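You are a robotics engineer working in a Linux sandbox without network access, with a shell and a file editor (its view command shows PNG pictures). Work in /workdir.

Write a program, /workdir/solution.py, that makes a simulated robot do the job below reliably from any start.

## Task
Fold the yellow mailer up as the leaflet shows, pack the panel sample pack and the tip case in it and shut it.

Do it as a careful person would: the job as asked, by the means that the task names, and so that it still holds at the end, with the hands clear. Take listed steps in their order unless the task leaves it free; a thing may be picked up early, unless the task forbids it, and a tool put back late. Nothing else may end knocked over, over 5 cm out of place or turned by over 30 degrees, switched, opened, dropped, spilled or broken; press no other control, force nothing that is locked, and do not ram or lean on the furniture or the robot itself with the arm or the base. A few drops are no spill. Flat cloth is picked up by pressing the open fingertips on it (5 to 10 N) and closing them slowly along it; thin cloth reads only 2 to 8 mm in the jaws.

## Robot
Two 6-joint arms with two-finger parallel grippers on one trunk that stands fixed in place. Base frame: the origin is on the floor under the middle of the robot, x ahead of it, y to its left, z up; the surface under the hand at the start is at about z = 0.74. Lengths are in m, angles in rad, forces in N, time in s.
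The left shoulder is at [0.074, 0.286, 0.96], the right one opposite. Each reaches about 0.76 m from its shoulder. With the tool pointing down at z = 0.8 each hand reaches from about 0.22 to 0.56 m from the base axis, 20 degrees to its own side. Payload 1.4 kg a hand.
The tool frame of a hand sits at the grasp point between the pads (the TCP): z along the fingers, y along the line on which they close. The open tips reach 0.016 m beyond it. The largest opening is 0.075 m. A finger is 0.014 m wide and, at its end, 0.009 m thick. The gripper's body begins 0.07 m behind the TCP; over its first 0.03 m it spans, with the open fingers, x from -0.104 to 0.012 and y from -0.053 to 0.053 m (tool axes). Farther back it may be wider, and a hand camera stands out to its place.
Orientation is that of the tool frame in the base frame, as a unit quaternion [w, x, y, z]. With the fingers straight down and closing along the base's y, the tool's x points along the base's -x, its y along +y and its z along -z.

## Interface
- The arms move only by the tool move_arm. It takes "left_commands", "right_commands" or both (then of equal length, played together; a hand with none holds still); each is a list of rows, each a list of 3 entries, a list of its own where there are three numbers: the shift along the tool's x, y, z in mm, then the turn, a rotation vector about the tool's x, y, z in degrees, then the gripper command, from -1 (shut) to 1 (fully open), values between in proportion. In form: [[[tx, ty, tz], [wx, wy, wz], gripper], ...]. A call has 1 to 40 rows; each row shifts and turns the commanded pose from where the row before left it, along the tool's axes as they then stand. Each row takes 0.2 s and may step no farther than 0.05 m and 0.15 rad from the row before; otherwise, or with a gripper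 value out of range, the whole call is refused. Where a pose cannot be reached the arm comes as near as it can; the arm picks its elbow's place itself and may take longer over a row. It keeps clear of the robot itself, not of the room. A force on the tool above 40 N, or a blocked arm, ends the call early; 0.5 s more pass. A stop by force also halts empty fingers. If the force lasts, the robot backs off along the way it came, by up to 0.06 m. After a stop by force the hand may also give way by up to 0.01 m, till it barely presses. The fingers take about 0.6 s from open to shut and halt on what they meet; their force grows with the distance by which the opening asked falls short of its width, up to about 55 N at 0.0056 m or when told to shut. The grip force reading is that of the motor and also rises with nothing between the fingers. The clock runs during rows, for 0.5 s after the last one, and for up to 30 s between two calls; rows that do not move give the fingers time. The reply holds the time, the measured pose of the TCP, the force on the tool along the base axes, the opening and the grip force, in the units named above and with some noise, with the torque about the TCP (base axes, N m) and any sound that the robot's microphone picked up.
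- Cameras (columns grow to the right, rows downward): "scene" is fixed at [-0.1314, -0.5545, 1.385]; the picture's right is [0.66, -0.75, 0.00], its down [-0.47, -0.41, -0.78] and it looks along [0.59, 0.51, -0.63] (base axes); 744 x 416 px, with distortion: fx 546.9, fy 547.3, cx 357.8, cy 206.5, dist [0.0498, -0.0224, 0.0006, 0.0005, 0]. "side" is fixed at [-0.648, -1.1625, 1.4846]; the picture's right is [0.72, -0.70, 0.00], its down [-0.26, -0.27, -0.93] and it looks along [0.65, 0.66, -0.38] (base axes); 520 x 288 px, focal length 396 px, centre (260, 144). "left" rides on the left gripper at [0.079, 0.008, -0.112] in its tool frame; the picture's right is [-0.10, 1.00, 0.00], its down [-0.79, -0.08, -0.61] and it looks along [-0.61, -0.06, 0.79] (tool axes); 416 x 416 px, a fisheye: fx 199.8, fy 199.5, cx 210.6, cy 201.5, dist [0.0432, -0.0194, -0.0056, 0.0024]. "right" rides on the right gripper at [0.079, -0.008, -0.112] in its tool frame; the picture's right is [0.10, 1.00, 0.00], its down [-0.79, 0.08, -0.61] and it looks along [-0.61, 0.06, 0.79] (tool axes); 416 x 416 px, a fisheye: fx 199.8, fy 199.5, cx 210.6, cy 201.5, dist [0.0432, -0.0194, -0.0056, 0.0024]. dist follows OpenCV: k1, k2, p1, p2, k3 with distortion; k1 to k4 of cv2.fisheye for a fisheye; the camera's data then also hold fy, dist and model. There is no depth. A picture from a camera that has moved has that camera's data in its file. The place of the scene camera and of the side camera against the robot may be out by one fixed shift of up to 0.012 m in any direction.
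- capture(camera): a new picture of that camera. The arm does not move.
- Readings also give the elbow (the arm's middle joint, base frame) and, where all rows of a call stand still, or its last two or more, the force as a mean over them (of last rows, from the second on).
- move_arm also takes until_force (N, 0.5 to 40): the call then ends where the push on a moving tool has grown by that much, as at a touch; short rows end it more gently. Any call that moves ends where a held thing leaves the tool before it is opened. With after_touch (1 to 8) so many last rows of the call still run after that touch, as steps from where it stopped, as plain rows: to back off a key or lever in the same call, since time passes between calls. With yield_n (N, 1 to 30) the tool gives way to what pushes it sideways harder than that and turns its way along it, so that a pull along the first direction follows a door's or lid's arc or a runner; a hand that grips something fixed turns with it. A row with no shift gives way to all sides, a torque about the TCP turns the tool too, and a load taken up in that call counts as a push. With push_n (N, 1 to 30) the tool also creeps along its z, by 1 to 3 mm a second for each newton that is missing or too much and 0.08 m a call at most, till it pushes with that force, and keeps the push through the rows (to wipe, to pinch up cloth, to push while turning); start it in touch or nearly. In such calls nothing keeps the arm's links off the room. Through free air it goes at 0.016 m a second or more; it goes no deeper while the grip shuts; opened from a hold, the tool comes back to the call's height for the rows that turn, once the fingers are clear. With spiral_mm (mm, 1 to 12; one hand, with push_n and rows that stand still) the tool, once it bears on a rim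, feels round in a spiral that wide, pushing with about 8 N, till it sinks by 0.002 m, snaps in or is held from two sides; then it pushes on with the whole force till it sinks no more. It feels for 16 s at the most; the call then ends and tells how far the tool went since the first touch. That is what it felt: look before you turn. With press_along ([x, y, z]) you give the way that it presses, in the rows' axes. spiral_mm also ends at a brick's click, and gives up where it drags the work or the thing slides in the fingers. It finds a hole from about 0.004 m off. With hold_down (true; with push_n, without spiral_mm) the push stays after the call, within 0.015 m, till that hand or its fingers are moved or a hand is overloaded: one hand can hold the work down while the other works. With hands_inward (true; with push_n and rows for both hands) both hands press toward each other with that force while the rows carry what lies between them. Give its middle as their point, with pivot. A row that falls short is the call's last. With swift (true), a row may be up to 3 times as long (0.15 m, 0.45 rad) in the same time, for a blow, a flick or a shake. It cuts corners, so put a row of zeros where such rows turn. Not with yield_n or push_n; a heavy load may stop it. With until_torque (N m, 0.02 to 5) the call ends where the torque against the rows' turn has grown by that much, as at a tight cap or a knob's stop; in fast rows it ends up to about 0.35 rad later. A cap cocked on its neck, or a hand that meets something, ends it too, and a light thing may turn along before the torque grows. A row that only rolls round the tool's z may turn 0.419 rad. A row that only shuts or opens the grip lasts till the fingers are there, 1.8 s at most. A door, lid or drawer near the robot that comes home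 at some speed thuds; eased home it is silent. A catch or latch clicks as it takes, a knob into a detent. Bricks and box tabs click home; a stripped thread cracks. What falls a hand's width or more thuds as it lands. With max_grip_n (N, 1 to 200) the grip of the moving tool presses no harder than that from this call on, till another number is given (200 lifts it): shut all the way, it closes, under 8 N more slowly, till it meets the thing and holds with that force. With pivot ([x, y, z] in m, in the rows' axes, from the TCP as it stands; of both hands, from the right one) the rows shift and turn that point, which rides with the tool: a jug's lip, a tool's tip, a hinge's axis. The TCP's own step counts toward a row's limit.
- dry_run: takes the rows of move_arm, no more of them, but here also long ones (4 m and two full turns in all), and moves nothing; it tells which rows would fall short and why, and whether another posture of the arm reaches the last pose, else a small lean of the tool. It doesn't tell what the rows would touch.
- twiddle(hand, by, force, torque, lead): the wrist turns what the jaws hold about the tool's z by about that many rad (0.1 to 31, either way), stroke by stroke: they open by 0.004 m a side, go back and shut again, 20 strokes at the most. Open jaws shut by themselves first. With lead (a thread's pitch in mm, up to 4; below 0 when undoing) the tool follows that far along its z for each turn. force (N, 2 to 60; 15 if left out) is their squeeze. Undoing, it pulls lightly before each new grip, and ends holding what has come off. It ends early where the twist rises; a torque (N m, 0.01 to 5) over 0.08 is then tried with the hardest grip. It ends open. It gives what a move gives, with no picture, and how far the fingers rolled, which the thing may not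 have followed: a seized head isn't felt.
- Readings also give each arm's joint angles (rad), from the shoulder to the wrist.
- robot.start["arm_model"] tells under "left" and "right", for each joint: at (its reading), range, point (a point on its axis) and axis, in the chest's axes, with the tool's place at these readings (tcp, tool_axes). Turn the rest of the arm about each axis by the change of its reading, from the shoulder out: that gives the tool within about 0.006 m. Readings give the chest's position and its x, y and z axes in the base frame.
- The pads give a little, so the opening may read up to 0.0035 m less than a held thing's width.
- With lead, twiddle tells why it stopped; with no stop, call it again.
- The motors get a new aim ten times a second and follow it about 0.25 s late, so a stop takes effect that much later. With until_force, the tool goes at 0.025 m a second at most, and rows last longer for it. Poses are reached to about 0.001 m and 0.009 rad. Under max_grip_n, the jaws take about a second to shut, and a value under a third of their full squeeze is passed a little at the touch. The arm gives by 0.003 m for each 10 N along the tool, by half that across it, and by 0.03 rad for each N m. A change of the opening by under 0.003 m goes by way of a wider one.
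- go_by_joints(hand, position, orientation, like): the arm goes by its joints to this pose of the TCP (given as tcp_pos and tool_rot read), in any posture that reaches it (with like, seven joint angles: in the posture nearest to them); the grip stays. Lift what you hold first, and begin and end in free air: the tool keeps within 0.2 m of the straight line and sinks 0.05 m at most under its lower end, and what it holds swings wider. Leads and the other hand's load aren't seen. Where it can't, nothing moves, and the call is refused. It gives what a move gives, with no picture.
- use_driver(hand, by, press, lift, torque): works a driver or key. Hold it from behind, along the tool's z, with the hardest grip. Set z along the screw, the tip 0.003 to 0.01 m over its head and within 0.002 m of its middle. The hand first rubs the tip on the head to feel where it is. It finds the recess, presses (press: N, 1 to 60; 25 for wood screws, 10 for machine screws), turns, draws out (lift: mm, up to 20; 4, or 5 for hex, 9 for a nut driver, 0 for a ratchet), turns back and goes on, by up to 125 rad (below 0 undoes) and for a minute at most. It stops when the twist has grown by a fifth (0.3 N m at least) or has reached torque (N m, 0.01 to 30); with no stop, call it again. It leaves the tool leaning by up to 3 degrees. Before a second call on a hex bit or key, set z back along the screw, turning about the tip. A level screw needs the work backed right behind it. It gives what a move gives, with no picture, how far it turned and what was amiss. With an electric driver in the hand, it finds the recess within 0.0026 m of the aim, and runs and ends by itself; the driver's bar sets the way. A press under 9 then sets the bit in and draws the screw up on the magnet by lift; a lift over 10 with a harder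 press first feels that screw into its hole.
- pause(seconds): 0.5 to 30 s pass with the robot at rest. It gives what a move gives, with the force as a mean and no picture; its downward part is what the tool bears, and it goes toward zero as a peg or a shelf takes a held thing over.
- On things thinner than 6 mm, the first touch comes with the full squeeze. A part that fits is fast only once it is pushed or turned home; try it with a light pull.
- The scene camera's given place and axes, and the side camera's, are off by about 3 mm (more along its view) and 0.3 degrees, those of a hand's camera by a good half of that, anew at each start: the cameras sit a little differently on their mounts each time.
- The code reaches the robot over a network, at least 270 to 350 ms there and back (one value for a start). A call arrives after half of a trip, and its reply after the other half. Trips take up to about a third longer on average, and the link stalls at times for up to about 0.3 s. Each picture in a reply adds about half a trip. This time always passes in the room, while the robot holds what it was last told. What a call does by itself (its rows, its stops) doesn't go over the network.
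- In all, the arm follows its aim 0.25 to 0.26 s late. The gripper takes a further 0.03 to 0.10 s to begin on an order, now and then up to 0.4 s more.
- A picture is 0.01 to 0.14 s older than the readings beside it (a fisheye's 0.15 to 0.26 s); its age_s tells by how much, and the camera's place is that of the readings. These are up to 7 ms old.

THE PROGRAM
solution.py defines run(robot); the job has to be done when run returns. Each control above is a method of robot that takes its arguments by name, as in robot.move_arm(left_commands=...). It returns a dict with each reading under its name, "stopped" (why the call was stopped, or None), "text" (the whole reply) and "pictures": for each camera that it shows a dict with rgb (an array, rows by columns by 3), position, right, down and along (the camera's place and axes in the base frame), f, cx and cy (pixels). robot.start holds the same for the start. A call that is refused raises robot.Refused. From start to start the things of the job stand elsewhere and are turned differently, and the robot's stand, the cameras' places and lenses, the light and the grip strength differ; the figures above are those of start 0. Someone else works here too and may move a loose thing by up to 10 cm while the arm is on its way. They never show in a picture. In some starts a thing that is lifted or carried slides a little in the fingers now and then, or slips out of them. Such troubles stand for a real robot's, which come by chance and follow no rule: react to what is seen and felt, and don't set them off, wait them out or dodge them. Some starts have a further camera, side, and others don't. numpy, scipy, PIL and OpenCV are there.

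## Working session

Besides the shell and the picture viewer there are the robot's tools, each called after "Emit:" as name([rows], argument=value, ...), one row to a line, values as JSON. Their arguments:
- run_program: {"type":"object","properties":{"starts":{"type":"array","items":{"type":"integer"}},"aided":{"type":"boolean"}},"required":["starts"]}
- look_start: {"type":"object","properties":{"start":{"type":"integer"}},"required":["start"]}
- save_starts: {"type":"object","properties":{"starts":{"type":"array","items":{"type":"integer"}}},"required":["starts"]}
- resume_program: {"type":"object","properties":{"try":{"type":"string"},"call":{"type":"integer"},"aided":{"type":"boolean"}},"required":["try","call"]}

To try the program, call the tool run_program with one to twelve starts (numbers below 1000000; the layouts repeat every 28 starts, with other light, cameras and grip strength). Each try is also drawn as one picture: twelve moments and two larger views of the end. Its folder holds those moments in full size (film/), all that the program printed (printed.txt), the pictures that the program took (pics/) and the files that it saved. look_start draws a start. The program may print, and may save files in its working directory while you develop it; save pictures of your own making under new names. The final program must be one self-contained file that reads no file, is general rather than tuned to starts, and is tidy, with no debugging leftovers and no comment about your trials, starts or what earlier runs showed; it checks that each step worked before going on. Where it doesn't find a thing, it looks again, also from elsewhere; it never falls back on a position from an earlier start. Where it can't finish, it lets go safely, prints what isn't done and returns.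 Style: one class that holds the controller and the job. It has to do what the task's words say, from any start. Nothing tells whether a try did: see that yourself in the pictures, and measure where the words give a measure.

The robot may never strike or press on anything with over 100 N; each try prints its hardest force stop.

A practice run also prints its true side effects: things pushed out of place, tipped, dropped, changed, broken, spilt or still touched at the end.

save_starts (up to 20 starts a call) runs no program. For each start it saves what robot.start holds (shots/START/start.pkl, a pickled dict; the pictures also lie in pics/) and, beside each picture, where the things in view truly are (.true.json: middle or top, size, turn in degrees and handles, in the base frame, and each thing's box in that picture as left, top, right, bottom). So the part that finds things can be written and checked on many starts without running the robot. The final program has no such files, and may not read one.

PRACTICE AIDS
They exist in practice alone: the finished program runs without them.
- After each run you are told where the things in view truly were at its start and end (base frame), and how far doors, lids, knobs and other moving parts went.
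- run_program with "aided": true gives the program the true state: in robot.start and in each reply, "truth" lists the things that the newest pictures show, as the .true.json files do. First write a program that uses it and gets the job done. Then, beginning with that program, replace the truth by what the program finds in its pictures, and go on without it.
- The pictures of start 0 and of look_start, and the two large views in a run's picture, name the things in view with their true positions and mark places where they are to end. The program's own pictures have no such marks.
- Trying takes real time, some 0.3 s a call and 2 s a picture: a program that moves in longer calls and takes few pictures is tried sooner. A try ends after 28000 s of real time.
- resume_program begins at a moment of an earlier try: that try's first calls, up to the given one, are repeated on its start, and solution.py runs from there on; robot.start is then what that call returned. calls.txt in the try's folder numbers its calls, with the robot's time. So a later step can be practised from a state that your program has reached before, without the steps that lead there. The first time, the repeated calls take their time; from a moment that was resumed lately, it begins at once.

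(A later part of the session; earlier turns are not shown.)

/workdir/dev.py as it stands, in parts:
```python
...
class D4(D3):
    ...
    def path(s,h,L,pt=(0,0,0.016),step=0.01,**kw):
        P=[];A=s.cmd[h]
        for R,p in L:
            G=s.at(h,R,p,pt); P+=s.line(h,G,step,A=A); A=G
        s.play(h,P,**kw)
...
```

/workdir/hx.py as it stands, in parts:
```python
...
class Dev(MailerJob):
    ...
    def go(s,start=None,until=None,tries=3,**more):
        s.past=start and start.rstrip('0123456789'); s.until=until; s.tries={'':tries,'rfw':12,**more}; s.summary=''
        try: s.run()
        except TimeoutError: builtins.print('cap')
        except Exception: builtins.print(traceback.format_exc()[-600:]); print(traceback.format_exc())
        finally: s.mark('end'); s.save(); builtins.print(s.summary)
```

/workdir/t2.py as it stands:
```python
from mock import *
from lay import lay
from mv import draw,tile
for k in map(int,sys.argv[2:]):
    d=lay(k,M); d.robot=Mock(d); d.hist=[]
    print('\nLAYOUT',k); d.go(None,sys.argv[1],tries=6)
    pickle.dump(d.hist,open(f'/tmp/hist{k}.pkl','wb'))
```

```bash
cd /workdir; ls; wc -l src/*.py job.py; cat solution.py; cat tt.sh; cat mk.sh; cat hx.py
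```

```text
__pycache__
bm.py
cal.pkl
cal1.py
cal2.py
cal3.py
cal4.py
cal6.pkl
cal_033_start18.pkl
cal_033_start9.pkl
cam.py
chk.py
d1.py
d2.py
d3.py
d4.py
d5.py
d6.py
d7.py
design.py
dev.py
dg.py
e1.py
e_.py
ed.py
flat.py
g3.py
geo.py
guard.py
guard2.py
hand.py
handv.py
hx.py
job.py
last.sh
lay.py
lg.sh
lib0.py
m1.py
m2.py
m3.py
m4.py
m5.py
m6.py
mask1.py
mk.sh
mock.py
mont.py
mv.py
old
old_close.txt
ov.py
pe.py
pe2.py
pics
prof.sh
q.py
r1.py
r2.py
r3.py
runs
shots
solution.py
src
start0
sv.py
t1.py
t2.py
t3.py
t4.py
t5.py
t6.py
t7.py
tmpl.py
tmpl2.py
tt.sh
v
   214 src/a_head.py
   106 src/b_kin.py
    78 src/c_card.py
   290 src/d_cam.py
   173 src/e_move.py
   323 src/e_plan.py
   358 src/f_hold.py
   385 src/f_zfold.py
   195 src/g_pack.py
    72 src/z_tail.py
  2194 job.py
  4388 total
import sys; sys.path.insert(0,'/workdir')
from hx import *
class P(Dev):
    def explore(s):
        super().explore()
        n,o=max(s.walls,key=lambda w:w[0][1]); t=np.array([-n[1],n[0]])
        if not(s.state[BOX][0]>405 and s.state[BOX][1]<20): return
        try:
            s.park(1); w=s.walls; s.walls=[x for x in w if x[0][1]<.3]
            for along in (-40,40):
                c=s.items['tip case'][:2,3]; p=c+n*(o-n@c)+t*along; best=None
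                for f in range(0,360,15):
                    a,b=[tool((*(p+n*k),800),f,-n*42) for k in(-40,45)]; e=min(s.ease(-1,a),s.ease(-1,b),(apply(b,(0,0,TIP))[:2]@n-(apply(b,np.vstack(s.hand_parts(-1,0)[1:]))[:,:2]@n).max())+30)
                    if best is None or e>best[0]: best=e,a,b
                s.travel(-1,raised(best[1],60),0); s.move(-1,best[1]); s.rebase(-1)
                for k in range(1,15):
                    s.move(-1,blend(best[1],best[2],k/14)); d=(apply(s.true_pose(-1),np.vstack(s.hand_parts(-1,0)))[:,:2]@n).max()-o
                    f=np.array(s.reading['left_ft_force'])[:2]@n
                    print('probe',round(best[0]),k,round(d,1),round(f,1))
                    if k>3 and (apply(blend(best[1],best[2],k/14),(0,0,TIP))-apply(s.true_pose(-1),(0,0,TIP)))[:2]@n>17: break
                s.snap(-1); s.move(-1,best[1],raised(best[1],60))
        except Mishap as m: print('probe',m)
        s.walls=w; print('wall',n,o)
def run(robot):
    d=P(robot); d.hush=('swing106','swing112','swing134','swing140','swing144','swing92','swing55','swing30','swing6','shut','left','pinned','placed','raised','upright','picked','down','wall','astride'); d.go(tries=4)
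#!/bin/bash
# tt.sh UNTIL layouts.. : mock runs on two cores
export MALLOC_TRIM_THRESHOLD_=1000000000 MALLOC_MMAP_THRESHOLD_=1000000000 OPENBLAS_NUM_THREADS=1
u=$1; shift; n=$(( ($#+1)/2 ))
if [ $# -gt 0 ]; then timeout 550 python3 t2.py $u ${@:1:$n} > /tmp/a.out 2>&1 &
timeout 550 python3 t2.py $u ${@:$((n+1))} > /tmp/b.out 2>&1; wait; fi
cat /tmp/a.out /tmp/b.out | grep -v "^While\|^Not done" | sed 's/!! Not done.*//; s/ fm:0.*//; s/While [^:]*://' | tr -d '\n' | sed "s/LAYOUT/\nL/g; s/  */ /g; s/\.\.*/./g; s/\['[^]]*\]//g; s/approach.travel/app/g; s/, /,/g" | cut -c1-${W:-600}; echo
#!/bin/bash
cat /workdir/src/*.py > /workdir/job.py
"dev harness"
import resource,sys,pickle,glob,copy,types,os,ctypes,time
T0=time.time(); _c=ctypes.CDLL("libc.so.6"); _c.mallopt(-1,48<<20); _c.mallopt(-3,16<<20)
sys.path.insert(0,'/workdir')
from job import *
cv2.setNumThreads(1)
np.set_printoptions(suppress=True,precision=1,linewidth=200)
NAME={'front wall':'front','back wall':'back','lid':'lid','tuck flap':'tuck'}
for s_,e_ in (('left','-'),('right','+')):
    for a_,b_ in {'front ear':'front ear','back ear':'back ear','outer wall':'outer','wall top':'top','inner wall':'inner','lid wing':'wing'}.items(): NAME[s_+' '+a_]=b_+e_
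SH=lambda n:n.replace('front ear','fe').replace('back ear','be').replace('front','F').replace('back','B').replace('outer','o').replace('inner','i').replace('top','t').replace('wing','w')
def marks(path):
    f=open(path+'/marks.pkl','rb'); o={}
    try:
        while 1: o.update(pickle.load(f))
    except EOFError: pass
    for m in o.values():
        for k in ('clutter','support'): m['d'][k]=m['d'][k].astype(float)
    return o
class Spy:
    def __init__(s,robot,n0=0):
        s.robot=robot; s.start=robot.start; s.Refused=robot.Refused; s.n=n0; s.ang={}; s.things={}; s.fresh=set(); s.see(robot.start)
    def see(s,r):
        if 'truth' not in r: return
        s.fresh=set()
        for t in r['truth']:
            s.things[t['name']]=t
            if 'now' in t and t['name'][14:] in NAME: s.ang[NAME[t['name'][14:]]]=t['now']; s.fresh.add(NAME[t['name'][14:]])
    def __getattr__(s,k):
        f=getattr(s.robot,k)
        def g(**kw):
            r=f(**kw); s.n+=1; s.see(r)
            if k!='dry_run':
                if r.get('stopped') and 'until_force' not in kw: print('  STOP#%d'%s.n,r['stopped'][:110])
                for a,b in r.items():
                    if 'out of reach' in a: print('  SHORT#%d'%s.n,a[:5],'short by' in r['text'],str(b)[-110:])
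                for m in re.findall(r'[^\n]*(?:click|thud|crack|sound)[^\n]*',r.get('text','')): print('  #%d'%s.n,m[:90])
            return r
        return g
LOG=open('log.txt','w',buffering=1) if os.path.basename(os.path.dirname(os.getcwd()))=='runs' else sys.stdout
def print(*a): LOG.write(' '.join(map(str,a))+'\n')
import job,builtins,traceback,time
job.print=lambda *a:(print('!!',*a),builtins.print(str(a[0])[:90]))
class Dev(MailerJob):
    oracle=0; quiet=0; hush=(); cap=2300; tried=Counter()
    def __init__(s,robot,run=None,mark=None):
        s.shots=[]; s.marks={}; s.gauge=np.zeros(4)
        if run is None: super().__init__(Spy(robot)); return
        s.marks=marks(f'/workdir/runs/{run}'); m=copy.deepcopy(s.marks[mark]); s.marks={k:v for k,v in s.marks.items() if v['n']<=m['n']}
        s.__dict__.update(m['d']); s.robot=Spy(robot,m['n']); s.robot.ang={**m['ang'],**s.robot.ang}; s.robot.things={**m['things'],**s.robot.things}
        if 't' in robot.start: s.reading=robot.start
        s.build_card_model()
    def core(s): return {k:v for k,v in s.__dict__.items() if k not in ('robot','shots','marks','panel_map','oracle','quiet')}
    def mark(s,name):
        d=s.core(); d['reading']={k:v for k,v in s.reading.items() if k!='pictures'}
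        d['clutter']=d['clutter'].astype('f2'); d['support']=d['support'].astype('f2'); d['mounts']={k:v[-8:] for k,v in d['mounts'].items()}
        with open('marks.pkl','ab') as f: pickle.dump({name:dict(d=d,n=s.robot.n,ang=s.robot.ang,things=s.robot.things)},f)
        print(f'== {name} call {s.robot.n} t {s.reading["t"]:.0f} cpu {time.process_time():.0f} wall {time.time()-T0:.0f}'+(f' rss {resource.getrusage(0).ru_maxrss>>10}' if name=='end' else ''))
    def save(s): pass
    def make_shot(s,side,p):
        with open('shots.pkl','ab') as f: pickle.dump(dict(side=side,p=p,reading={k:v for k,v in s.reading.items() if k not in('pictures','truth')},state=s.state.copy(),cov=s.cov.copy(),ang=dict(s.robot.ang),fresh=set(s.robot.fresh),things=dict(s.robot.things),n=s.robot.n,arms=s.arms,mounts={k:v[-8:] for k,v in s.mounts.items()},holding=dict(s.holding),items=dict(s.items),sizes=dict(s.sizes),gauge=s.gauge,by=[f.name for f in traceback.extract_stack()[-7:-2]]),f)
        return super().make_shot(side,p)
    def truebox(s):
        t=s.robot.things['yellow mailer']; return np.array([t['centre'][0]*1000,t['centre'][1]*1000,740,t['yaw']])
    def tell(s,tag='',side=None,across=0):
        o=f'{tag} #{s.robot.n}'
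        if side:
            z=(inverse(s.box())@s.true_pose(side))[:3,2]; f=lambda v:','.join('%.0f'%(x+0.) for x in np.round(v)+0.)
            o+=f" {f(s.where(side,across))} ln{f(np.degrees(np.arctan2(-z[:2],-z[2])))} F{f(s.box()[:3,:3].T@np.array(s.reading[HAND[side]+'_ft_force']))}"
        if 'yellow mailer' in s.robot.things:
            b=s.truebox(); d=b-s.state[BOX]-s.gauge; d[3]=wrap(d[3]); d[:2]=s.box()[:2,:2].T@d[:2]; tl=s.robot.things['yellow mailer']['tilt']
            if np.abs(d[[0,1,3]]).max()>2.5 or tl>1: o+=' dB%.0f,%.0f,%.0f'%tuple(d[[0,1,3]])+(f' tilt{tl}' if tl>1 else '')
            o+=' '+' '.join(f'{SH(k).replace(" ","")}={v:.0f}' for k,v in s.robot.ang.items() if abs(v-getattr(s,'told',{}).get(k,0))>=2)
            s.told={k:v if abs(v-getattr(s,'told',{}).get(k,0))>=2 else getattr(s,'told',{}).get(k,0) for k,v in s.robot.ang.items()}
        print(o)
    def note(s,tag='',side=None,across=0):
        if side: tag+=' w%.1f g%.0f'%(s.width(side),s.reading[HAND[side]+'_grasp_force'])
        if side and not s.quiet and tag.split()[0] not in s.hush: s.robot.capture(camera='scene')
        s.tell(tag,side,across)
    def match(s,shot,touched=()):
        w=super().match(shot,touched)
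        if 'truth' in s.robot.start or s.robot.things:
            fresh=s.robot.fresh; e=' '.join(f'{SH(k).replace(" ","")}{s.angle(k):.0f}/{v:.0f}' for k,v in s.robot.ang.items() if k in fresh and abs(v-s.angle(k))>6)
            b=s.truebox()-s.state[BOX]-s.gauge; b[3]=wrap(b[3]); big=np.abs(b[[0,1,3]]).max()>6
            if e or big or w>.05: print(f'   see#{s.robot.n} {traceback.extract_stack()[-4].name} wrong{w:.2f} {s.why if w>.05 or big else ""} {e}',b[[0,1,3]].round() if big else '')
        elif w>.05: print(f'   see#{s.robot.n} wrong{w:.2f} {s.why}')
        return w
    def look(s,side,touched=()):
        if not s.oracle: return super().look(side,touched)
        s.snap(side); s.truth(); return 0
    def truth(s):
        "set the estimate from the truth"
        s.robot.capture(camera='scene'); b=s.truebox()-s.gauge; b[3]=s.state[BOX][3]+wrap(b[3]-s.state[BOX][3])
        for i,sp in ((0,.7),(1,.7),(3,.5)): s.loosen(BOX.start+i,sp,b[i])
        for n,a in s.robot.ang.items(): s.expect(n,a,1)
    def explore(s):
        super().explore()
        if 'yellow mailer' in s.robot.things:
            s.robot.capture(camera='scene'); s.gauge=s.truebox()-s.state[BOX]; s.gauge[3]=wrap(s.gauge[3]); print('gauge',s.gauge,'box',s.state[BOX],{k:v[:2,3] for k,v in s.items.items()})
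    def achieve(s,what,done,action,tries=None):
        key=''.join(w[0] for w in what.split() if w!='the')+{'left':'','right':''}.get('','')
        if s.past:
            if key==s.past: s.past=None
            else: return True
        s.mark(key); c=[0]
        def act():
            c[0]+=1
            if time.time()-T0>s.cap: raise TimeoutError
            if c[0]>1: s.mark(key+str(c[0]))
            action(); s.tell(' end')
        ok=super().achieve(what,done,act,s.tries.get(key,s.tries['']))
        s.summary+=f' {key}:{c[0]}'
        return ok and key!=s.until
    def go(s,start=None,until=None,tries=3,**more):
        s.past=start and start.rstrip('0123456789'); s.until=until; s.tries={'':tries,'rfw':12,**more}; s.summary=''
        try: s.run()
        except TimeoutError: builtins.print('cap')
        except Exception: builtins.print(traceback.format_exc()[-600:]); print(traceback.format_exc())
        finally: s.mark('end'); s.save(); builtins.print(s.summary)
```

```bash
cd /workdir; cat > solution.py <<'E'
import sys; sys.path.insert(0,'/workdir')
from hx import *
def run(robot):
    d=Dev(robot); d.hush=('swing106','swing112','swing134','swing140','swing144','swing92','swing55','swing30','swing6','shut','left','pinned','placed','raised','upright','picked','down','wall','astride'); d.go(tries=5)
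E
cat src/a_head.py src/e_move.py
```

```text
"""Fold a roll-end mailer, pack two items in it and shut it, with two arms.

Lengths are in mm and angles in degrees unless a name says otherwise. The box frame sits
on the table under the middle of the mailer's floor, x to its right, y toward its lid.
The right hand works on the side x > 0 and the left hand on the side x < 0.
"""
import contextlib
import re
from collections import Counter
from functools import partial
from itertools import chain, islice

import cv2
import numpy as np
from scipy import ndimage
from scipy.spatial.transform import Rotation

HAND = {-1: "left", 1: "right"}
END = {-1: "-", 1: "+"}
JOINTS = [0, 1, 3, 4, 5, 6]
UP = np.array([0.0, 0.0, 1.0])
TIP = 16.0
CARD = 2.7
TABLE_GUESS = 740.0
# The wall on the left stands at least this far beyond the bench's edge.
WALL_GAP = 26.0
# The robot's beam overhangs the table up to this x, too low for an upright wall to pass under it.
BEAM = 172.0
# How far the front wall is held outward to get it from under the beam.
LOW = 40.0
MAP_CORNER, MAP_STEP, MAP_SIZE = np.array([0.0, -750.0]), 5.0, (190, 290)
ITEMS = {"tip case": (104, 26, 17), "sample pack": (66, 44, 18)}
# Where the fingertips let each item go, in the box frame, and how far the hand leans forward there.
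BERTHS = {"tip case": ((4, 27, 14), 18), "sample pack": ((4, -14, 16), 0)}


def mirrored(half):
    return half + [(-x, y) for x, y in half[::-1]]


# Panels of the flat blank: parent, direction away from the crease, place of the crease
# along that direction, outline. A name that ends in + or - tells the side of the box.
PANELS = {
    "floor": (None, (0, 0), 0, mirrored([(88.2, -54), (88.2, 54)])),
    "front": ("floor", (0, -1), 54, mirrored([(4, -102.5), (9, -106), (11, -112.4), (85, -112.4), (85, -54)])),
    "back": ("floor", (0, 1), 54, mirrored([(85, 54), (85, 113.1)])),
    "lid": ("back", (0, 1), 113.1, mirrored([(77, 113.1), (77, 217.6)])),
    "tuck": ("lid", (0, 1), 217.6,
             mirrored([(72, 217.6), (72, 251), (70.5, 259), (66.2, 265.4), (60, 269.7), (52, 271.2)])),
}
EAR = [(85, 56.8), (131, 57), (134, 60), (134, 96.5), (110, 109.5), (85, 111)]
for _sign, _end in ((1, "+"), (-1, "-")):
    for _name, _parent, _crease, _outline in (
            ("front ear", "front", 85, [(x, -y) for x, y in EAR]),
            ("back ear", "back", 85, EAR),
            ("outer", "floor", 88.2, [(88.2, -55.3), (147.2, -55.3), (147.2, 55.3), (88.2, 55.3)]),
            ("top", "outer" + _end, 147.2, [(147.2, -51), (154.2, -51), (154.2, 51), (147.2, 51)]),
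            ("inner", "top" + _end, 154.2,
             [(154.2, -51), (211, -48), (211, -38), (214, -36), (214, -20), (211, -18),
              (211, 18), (214, 20), (214, 36), (211, 38), (211, 48), (154.2, 51)]),
            ("wing", "lid", 77, [(77, 115.5), (95, 122.5), (105, 131), (115, 143), (126.3, 160),
                                 (126.3, 194.5), (77, 211.8)])):
        PANELS[_name + _end] = (_parent, (_sign, 0), _crease, [(_sign * x, y) for x, y in _outline])
INDEX = {name: i for i, name in enumerate(PANELS)}
CREASE_AXES = np.array([(way[1], -way[0], 0) for _, way, _, _ in PANELS.values()], float)
CREASE_POINTS = np.array([(way[0] * crease, way[1] * crease, CARD / 2) for _, way, crease, _ in PANELS.values()])
# RIDES[i, k] tells whether panel i turns with the crease of panel k.
RIDES = np.eye(len(PANELS), dtype=bool)
for _name, (_parent, *_) in list(PANELS.items())[1:]:
    RIDES[INDEX[_name]] |= RIDES[INDEX[_parent]]

# The hands' most demanding poses in each step, for work on the side x > 0: the working (1) or
# the other (-1) hand, its fingertips in the box frame, its facing and its lean.
STEPS = {
    "book": [(1, (50, -81, 10), 0, (0, 0)), (1, (50, 143, 80), 0, (0, 12)), (1, (50, 40, 130), 0, (0, -32)),
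             (1, (50, -5, 108), 0, (0, -20)), (-1, (-60, 100, 5), 180, (-38, 14)), (-1, (-150, 115, 130), 180, (-30, -8))],
    "front": [(1, (55, -112, 32), 0, (30, 0)), (1, (55, -10, 20), 0, (30, 0)), (-1, (-62, 22, 5), 180, (-30, -8))],
    "ears": [(1, (165, 75, 20), -90, (43, -15)), (1, (160, 20, 28), 0, (43, -20)), (1, (55, 35, 18), 0, (43, -20)),
             (1, (165, -66, 20), 0, (43, -12)), (1, (60, -30, 20), 0, (43, 14)), (-1, (-38, -56, 24), 180, (-27, -6))],
    "roll": [(1, (225, -8, 12), -90, (40, -33)), (1, (64, -8, 76), -90, (35, -33)), (1, (75, -8, 17), -90, (0, -33)),
             (-1, (-85, 22, 30), -90, (0, -44)), (-1, (-87, 42, 49), -90, (0, -21)), (-1, (-87, 24, 125), -90, (0, -21))],
    "pack": [],
    "wing": [(1, (115, 113, 105), 0, (55, 0)), (1, (54, 50, 105), 0, (55, 0)), (1, (115, 113, 165), 0, (55, 0)),
             (-1, (-85, -8, 35), -90, (0, -33))],
    "last wing": [(1, (115, 113, 105), 0, (66, 0)), (1, (54, 50, 105), 0, (66, 0)), (1, (115, 113, 165), 0, (66, 0)),
                  (-1, (-85, -15, 35), -90, (0, -40)), (-1, (-85, -47, 75), -90, (0, -40))],
    "tuck": [(1, (120, 85, 197), -90, (15, -8)), (1, (0, 15, 200), -90, (15, -5)), (1, (0, 15, 145), -90, (15, -22)),
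             (-1, (-64, 62, 111), 180, (-66, 0)), (-1, (-115, 62, 130), 180, (-66, 0)), (-1, (-120, 62, 185), 180, (-62, 0))],
    "shut": [(1, (0, 50, 205), 0, (25, 0)), (1, (0, 30, 150), 0, (25, -35)), (1, (0, -50, 60), 0, (25, -20))],
}

# Layout of the estimated state: per arm, its joints' offsets, sags and gains and the errors
# of its foot and of its camera's mount; the error of the picture in hand; the box's x, y, z
# and yaw; the angle of every crease.
ARM = {-1: slice(0, 30), 1: slice(30, 60)}
SHOT = slice(60, 66)
BOX = slice(66, 70)
FOLD = 70
ARM_SPREAD = ([.01, .015, .015, .035, .03, .04] + [1e-4, .0015, .004, .01, .006, 1e-4] + [.005, .005, .008, .012, .005, .002]
              + [9, 4, 4] + [.012] * 3 + [1.5] * 3 + [.003] * 3)
SHOT_SPREAD = [.6] * 3 + [.004] * 3


def turn(vector):
    """Rotation matrix of a rotation vector in radians."""
    return cv2.Rodrigues(np.array(vector, float))[0]


def turn_vector(rotation):
    return cv2.Rodrigues(np.array(rotation, float))[0].ravel()


def frame(rotation=np.eye(3), place=(0, 0, 0)):
    pose = np.zeros((4, 4))
    pose[:3, :3], pose[:3, 3], pose[3, 3] = rotation, place, 1
    return pose


def inverse(pose):
    return frame(pose[:3, :3].T, -pose[:3, :3].T @ pose[:3, 3])


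def apply(pose, points):
    """Points moved by a pose, or by each of an array of poses."""
    points = np.asarray(points, float)
    if pose.ndim == 2:
        return points @ pose[:3, :3].T + pose[:3, 3]
    if points.ndim == 1:
        return apply(pose, points[None])[..., 0, :]
    moved = pose[..., :3, :].reshape(-1, 4) @ np.vstack([points.T, np.ones(len(points))])
    return moved.reshape(*pose.shape[:-2], 3, len(points)).swapaxes(-1, -2)


def raised(pose, height):
    return frame(place=UP * height) @ pose


def planar(x, y, z, yaw):
    """Level pose, or an array of them."""
    x, y, z, yaw = np.broadcast_arrays(x, y, z, np.radians(yaw))
    cos, sin, zero = np.cos(yaw), np.sin(yaw), np.zeros(yaw.shape)
    entries = [cos, -sin, zero, x, sin, cos, zero, y, zero, zero, zero + 1, z, zero, zero, zero, zero + 1]
    return np.stack(entries, -1).reshape(*yaw.shape, 4, 4)


def lattice(*axes):
    return np.stack(np.meshgrid(*axes, indexing="ij"), -1)


def blend(a, b, share):
    rotation = a[:3, :3] @ turn(share * turn_vector(a[:3, :3].T @ b[:3, :3]))
    return frame(rotation, a[:3, 3] + share * (b[:3, 3] - a[:3, 3]))


def steps_to(a, b, step):
    """Poses that lead from one pose to another in steps that a row may take."""
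    change = inverse(a) @ b
    count = max(1, int(np.ceil(max(np.linalg.norm(change[:3, 3]) / step, np.linalg.norm(turn_vector(change[:3, :3])) / .11))))
    return [blend(a, b, k / count) for k in range(1, count + 1)]


def polar(angle):
    return np.array([np.cos(np.radians(angle)), np.sin(np.radians(angle))])


def wrap(angle):
    return (angle + 180) % 360 - 180


def tool(tip, facing, lean=(0, 0), across=0.0):
    """Pose of a hand that points down, with its fingertips at `tip`.

    `facing` is the heading of the side that carries the camera, `lean` tips the wrist toward
    (x, y) by that many degrees, and `across` moves the point meant along the jaws' line.
    """
    rotation = turn(np.cross(UP, np.radians([*lean, 0]))) @ turn(UP * np.radians(facing)) @ np.diag([1., -1, -1])
    return frame(rotation, np.asarray(tip, float) - rotation @ (0, across, TIP))


def leaning(angle):
    """A turn about the front wall's crease, outward."""
    crease = frame(place=(0, -54, CARD / 2))
    return crease @ frame(turn((np.radians(angle), 0, 0))) @ inverse(crease)


def heading(pose):
    return np.degrees(np.arctan2(pose[..., 1, 0], pose[..., 0, 0]))


class Mishap(Exception):
    """Raised where a step has gone wrong and is to be begun again."""


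class MailerJob:
    def __init__(self, robot):
        self.robot = robot
        self.reading = robot.start
        self.arms = {side: self.read_arm(robot.start["arm_model"][name]) for side, name in HAND.items()}
        self.command = {side: self.forward(side, self.joints(side)) for side in HAND}
        self.opening = {side: 75.0 for side in HAND}
        self.lead = {side: np.zeros(3) for side in HAND}
        self.mounts = {side: [] for side in HAND}
        self.walls, self.items, self.sizes, self.table_colour = [], {}, dict(ITEMS), {}
        self.holding, self.packed, self.locked, self.moves, self.clicks = {}, set(), set(), dict.fromkeys(ITEMS, 0), 0
        self.explored, self.tried, self.setbacks, self.last_seen = False, Counter(), [], {}
        self.clutter = self.support = np.full(MAP_SIZE[::-1], 300.0)
        self.build_card_model()
        self.forget()

    def forget(self):
        """Begin the estimate of the arms' errors and of the blank's place anew."""
        self.state = np.zeros(FOLD + len(PANELS))
        self.state[BOX] = 400, -50, TABLE_GUESS, 0
        self.cov = np.diag(np.square(ARM_SPREAD * 2 + SHOT_SPREAD + [100, 100, 8, 50] + [.3] * len(PANELS)))

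    # ------------------------------------------------------------------ moving

    def at(self, tip, facing, lean=(0, 0), across=0.0):
        """A hand's pose in the base frame, from its pose at the box."""
        return self.box() @ tool(tip, facing, lean, across)

    def posture(self, side, goal, margin=0.03):
        return self.solve(side, goal, self.postures(side, goal), margin)

    def aim(self, side, goal):
        """The pose to command so that the hand truly comes to the goal."""
        joints = self.posture(side, goal, -.05)[0]
        command = goal
        for _ in range(2):
            actual = self.corrected(side, joints, self.weight_torques(side, joints), self.state)
            command = self.forward(side, joints) @ inverse(actual) @ goal
            joints = self.solve(side, command, joints, -.05)[0]
        return command

    def rebase(self, side):
        """Take the measured pose for the commanded one; right only while the hand is free."""
        self.command[side] = self.forward(side, self.joints(side))

    def play(self, side, path, slack=13, **options):
        """Run a list of (commanded pose, opening). Where a row ends a call for a harmless reason, the others follow."""
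        hitches = 0
        while path:
            rows = []
            for pose, self.opening[side] in path[:40]:
                step, self.command[side] = inverse(self.command[side]) @ pose, pose
                rows.append([step[:3, 3].tolist(), np.degrees(turn_vector(step[:3, :3])).tolist(),
                             float(np.clip(self.opening[side] / 37.5 - 1, -1, 1))])
            self.reading = self.robot.move_arm(**{HAND[side] + "_commands": rows}, **options)
            stopped, text, last = self.reading["stopped"], self.reading["text"], len(rows)
            self.clicks += text.count("click")
            short = re.search(r"row (\d+): .*?short by ([\d.]+) m and ([\d.]+) rad", text)
            if stopped or short:
                self.rebase(side)
                if stopped and ("left the tool" not in stopped or side in self.holding):
                    raise Mishap(stopped.split(";")[0])
                if short and (1000 * float(short[2]) > slack or 100 * float(short[3]) > slack or hitches > 15):
                    raise Mishap(f"the {HAND[side]} arm fell short")
                last, hitches = min(int((short or re.search(r"row (\d+)", stopped) or (0, last))[1]), last), hitches + 1
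                path[last:last + 1] = [(pose, opening) for goal, opening in path[last:last + 1] for pose in steps_to(self.command[side], goal, 45)]
            self.opening[side], path = path[last - 1][1], path[last:]

    @staticmethod
    def apart(a, b):
        """How far (about mm) two poses lie from each other."""
        return np.linalg.norm(np.r_[a[:3, 3] - b[:3, 3], 100 * turn_vector(a[:3, :3].T @ b[:3, :3])])

    def line(self, side, goals, step=10.0, opening=None):
        """Rows through the goals in straight lines. A goal may come with an opening of its own."""
        path, pose, width = [], self.command[side], self.opening[side] if opening is None else opening
        for goal in goals:
            goal, wanted = goal if isinstance(goal, tuple) else (goal, width)
            poses = steps_to(pose, self.aim(side, goal), step)
            path += zip(poses, np.linspace(width, wanted, len(poses) + 1)[1:])
            pose, width = poses[-1], wanted
        return path

    def move(self, side, *goals, step=10.0, opening=None, **options):
        self.play(side, self.line(side, goals, step, opening), **options)

    def stay(self, side, rows, opening=None, **options):
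        self.play(side, [(self.command[side], self.opening[side] if opening is None else opening)] * rows, **options)

    def sweep(self, side, goals):
        """Commanded poses through the goals by the joints, for long moves in free air."""
        path, joints = [], self.joints(side)
        for goal in goals:
            target, start = self.posture(side, self.aim(side, goal))[0], joints
            count, poses = 1, []
            while count >= len(poses):
                poses = [self.forward(side, between) for between in np.linspace(start, target, count + 1)]
                steps = [inverse(a) @ b for a, b in zip(poses, poses[1:])]
                longest = max(max(np.linalg.norm(s[:3, 3]) / 36, np.linalg.norm(turn_vector(s[:3, :3])) / .13) for s in steps)
                count = int(count * longest) + 1
            path, joints = path + poses[1:] + poses[-1:], target

    def travel(self, side, goal, opening=None):
        """Go to a pose through free air, by a higher way if the direct one passes too near something."""
        if self.explored and self.ease(side, goal) < -25:
            raise Mishap(f"the {HAND[side]} arm has no room")
        self.rebase(side)
        start, opening = self.true_pose(side), self.opening[side] if opening is None else opening
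        lifted = lambda pose, height: raised(pose, max(0, self.state[BOX][2] + height - pose[2, 3]))
        wide = max(opening, self.opening[side])
        margin = lambda poses: np.minimum(self.hand_room(side, poses, wide), self.ease(side, poses) + 15)
        needed, best = min(22, *margin(np.array([start, goal]))) - 6, None
        for vias in ([], *([lifted(start, height), lifted(goal, height)] for height in (120, 190, 260)),
                     [lifted(start, 200), self.perch(side), lifted(goal, 200)]):
            path = self.sweep(side, vias + [goal])
            between = np.array([blend(a, b, share) for a, b in zip(path, path[1:]) for share in (.5, 1)])
            least = margin(between @ inverse(self.command[side]) @ start).min()
            if best is None or least > best[0] + 2:
                best = least, path
            if least >= needed:
                break
        self.play(side, [(pose, opening) for pose in best[1]], slack=45)

    def perch(self, side):
        """Where a hand waits: drawn in, and as far to its own side as the walls allow once they are known."""
        if not self.walls and side < 0:
            return self.arms[side]["hand"]
        bearings = -side * np.arange(15, -51, -5) if self.walls else np.array([-15])
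        poses = planar(*self.arms[side]["points"][0, :2], 0, bearings) @ tool((190, 0, 1050), 180, (-30, 0))
        return poses[np.argmax(np.minimum(self.ease(side, poses), 22))]

    def park(self, side):
        self.let_go(side)
        if self.apart(self.true_pose(side), self.perch(side)) > 30:
            self.travel(side, self.perch(side))

    def rise(self, side, height):
        """Straight up, till the fingertips are that high over the table."""
        self.rebase(side)
        self.move(side, raised(self.true_pose(side), max(0.0, height - self.where(side)[2])), step=20)

    def settle(self, side, goal, tolerance=1.0):
        """In free air, correct what the soft joints have left over."""
        for _ in range(3):
            self.rebase(side)
            if np.linalg.norm(apply(self.true_pose(side), (0, 0, TIP)) - apply(goal, (0, 0, TIP))) < tolerance:
                break
            self.move(side, goal)
        self.rebase(side)

    def wait(self, seconds):
        self.reading = self.robot.pause(seconds=seconds)

    def width(self, side):
        return self.reading[HAND[side] + "_gripper_width"] * 1000

    def push(self, side, rows, force, **options):
        """Stand still and press straight down."""
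        self.stay(side, rows, push_n=force, press_along=self.downward(side), **options)

    def downward(self, side):
        return (-self.true_pose(side)[2, :3]).tolist()

    def touch_down(self, side, force):
        """From just above the card, come down on it softly and then press, harder by steps while the joints' friction allows."""
        self.push(side, 7, 4)
        pushed = 4
        while pushed < force and self.strain(side) < 23:
            pushed = min(pushed + 7, force)
            self.push(side, 3, pushed)
        return pushed

    def strain(self, side):
        return np.linalg.norm(self.reading[HAND[side] + "_ft_force"])

    def press_down(self, side, force=12):
        """Press down, and keep pressing while the other hand works."""
        self.push(side, 2, self.touch_down(side, force), hold_down=True)

    def follow(self, side, goal, tolerance, most, carrier=lambda: np.eye(4)):
        """Against a load, lead the soft arm to a goal, which may ride on something that gives way. Tells by how much it is missed."""
        pose, opening = goal if isinstance(goal, tuple) else (goal, self.opening[side])
        for _ in range(4):
            self.move(side, (frame(place=self.lead[side]) @ carrier() @ pose, opening), step=6)
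            missing = apply(carrier() @ pose, (0, 0, TIP)) - apply(self.true_pose(side), (0, 0, TIP))
            lead = self.lead[side] + missing * (1, 1, .6)
            self.lead[side] = lead * min(1, most / np.linalg.norm(lead))
            if np.linalg.norm(missing) < tolerance:
                break
        return np.linalg.norm(missing)

    def set_box(self, pose):
        self.state[BOX] += (*(pose[:2, 3] - self.state[BOX][:2]), 0, wrap(heading(pose) - self.state[BOX][3]))
```

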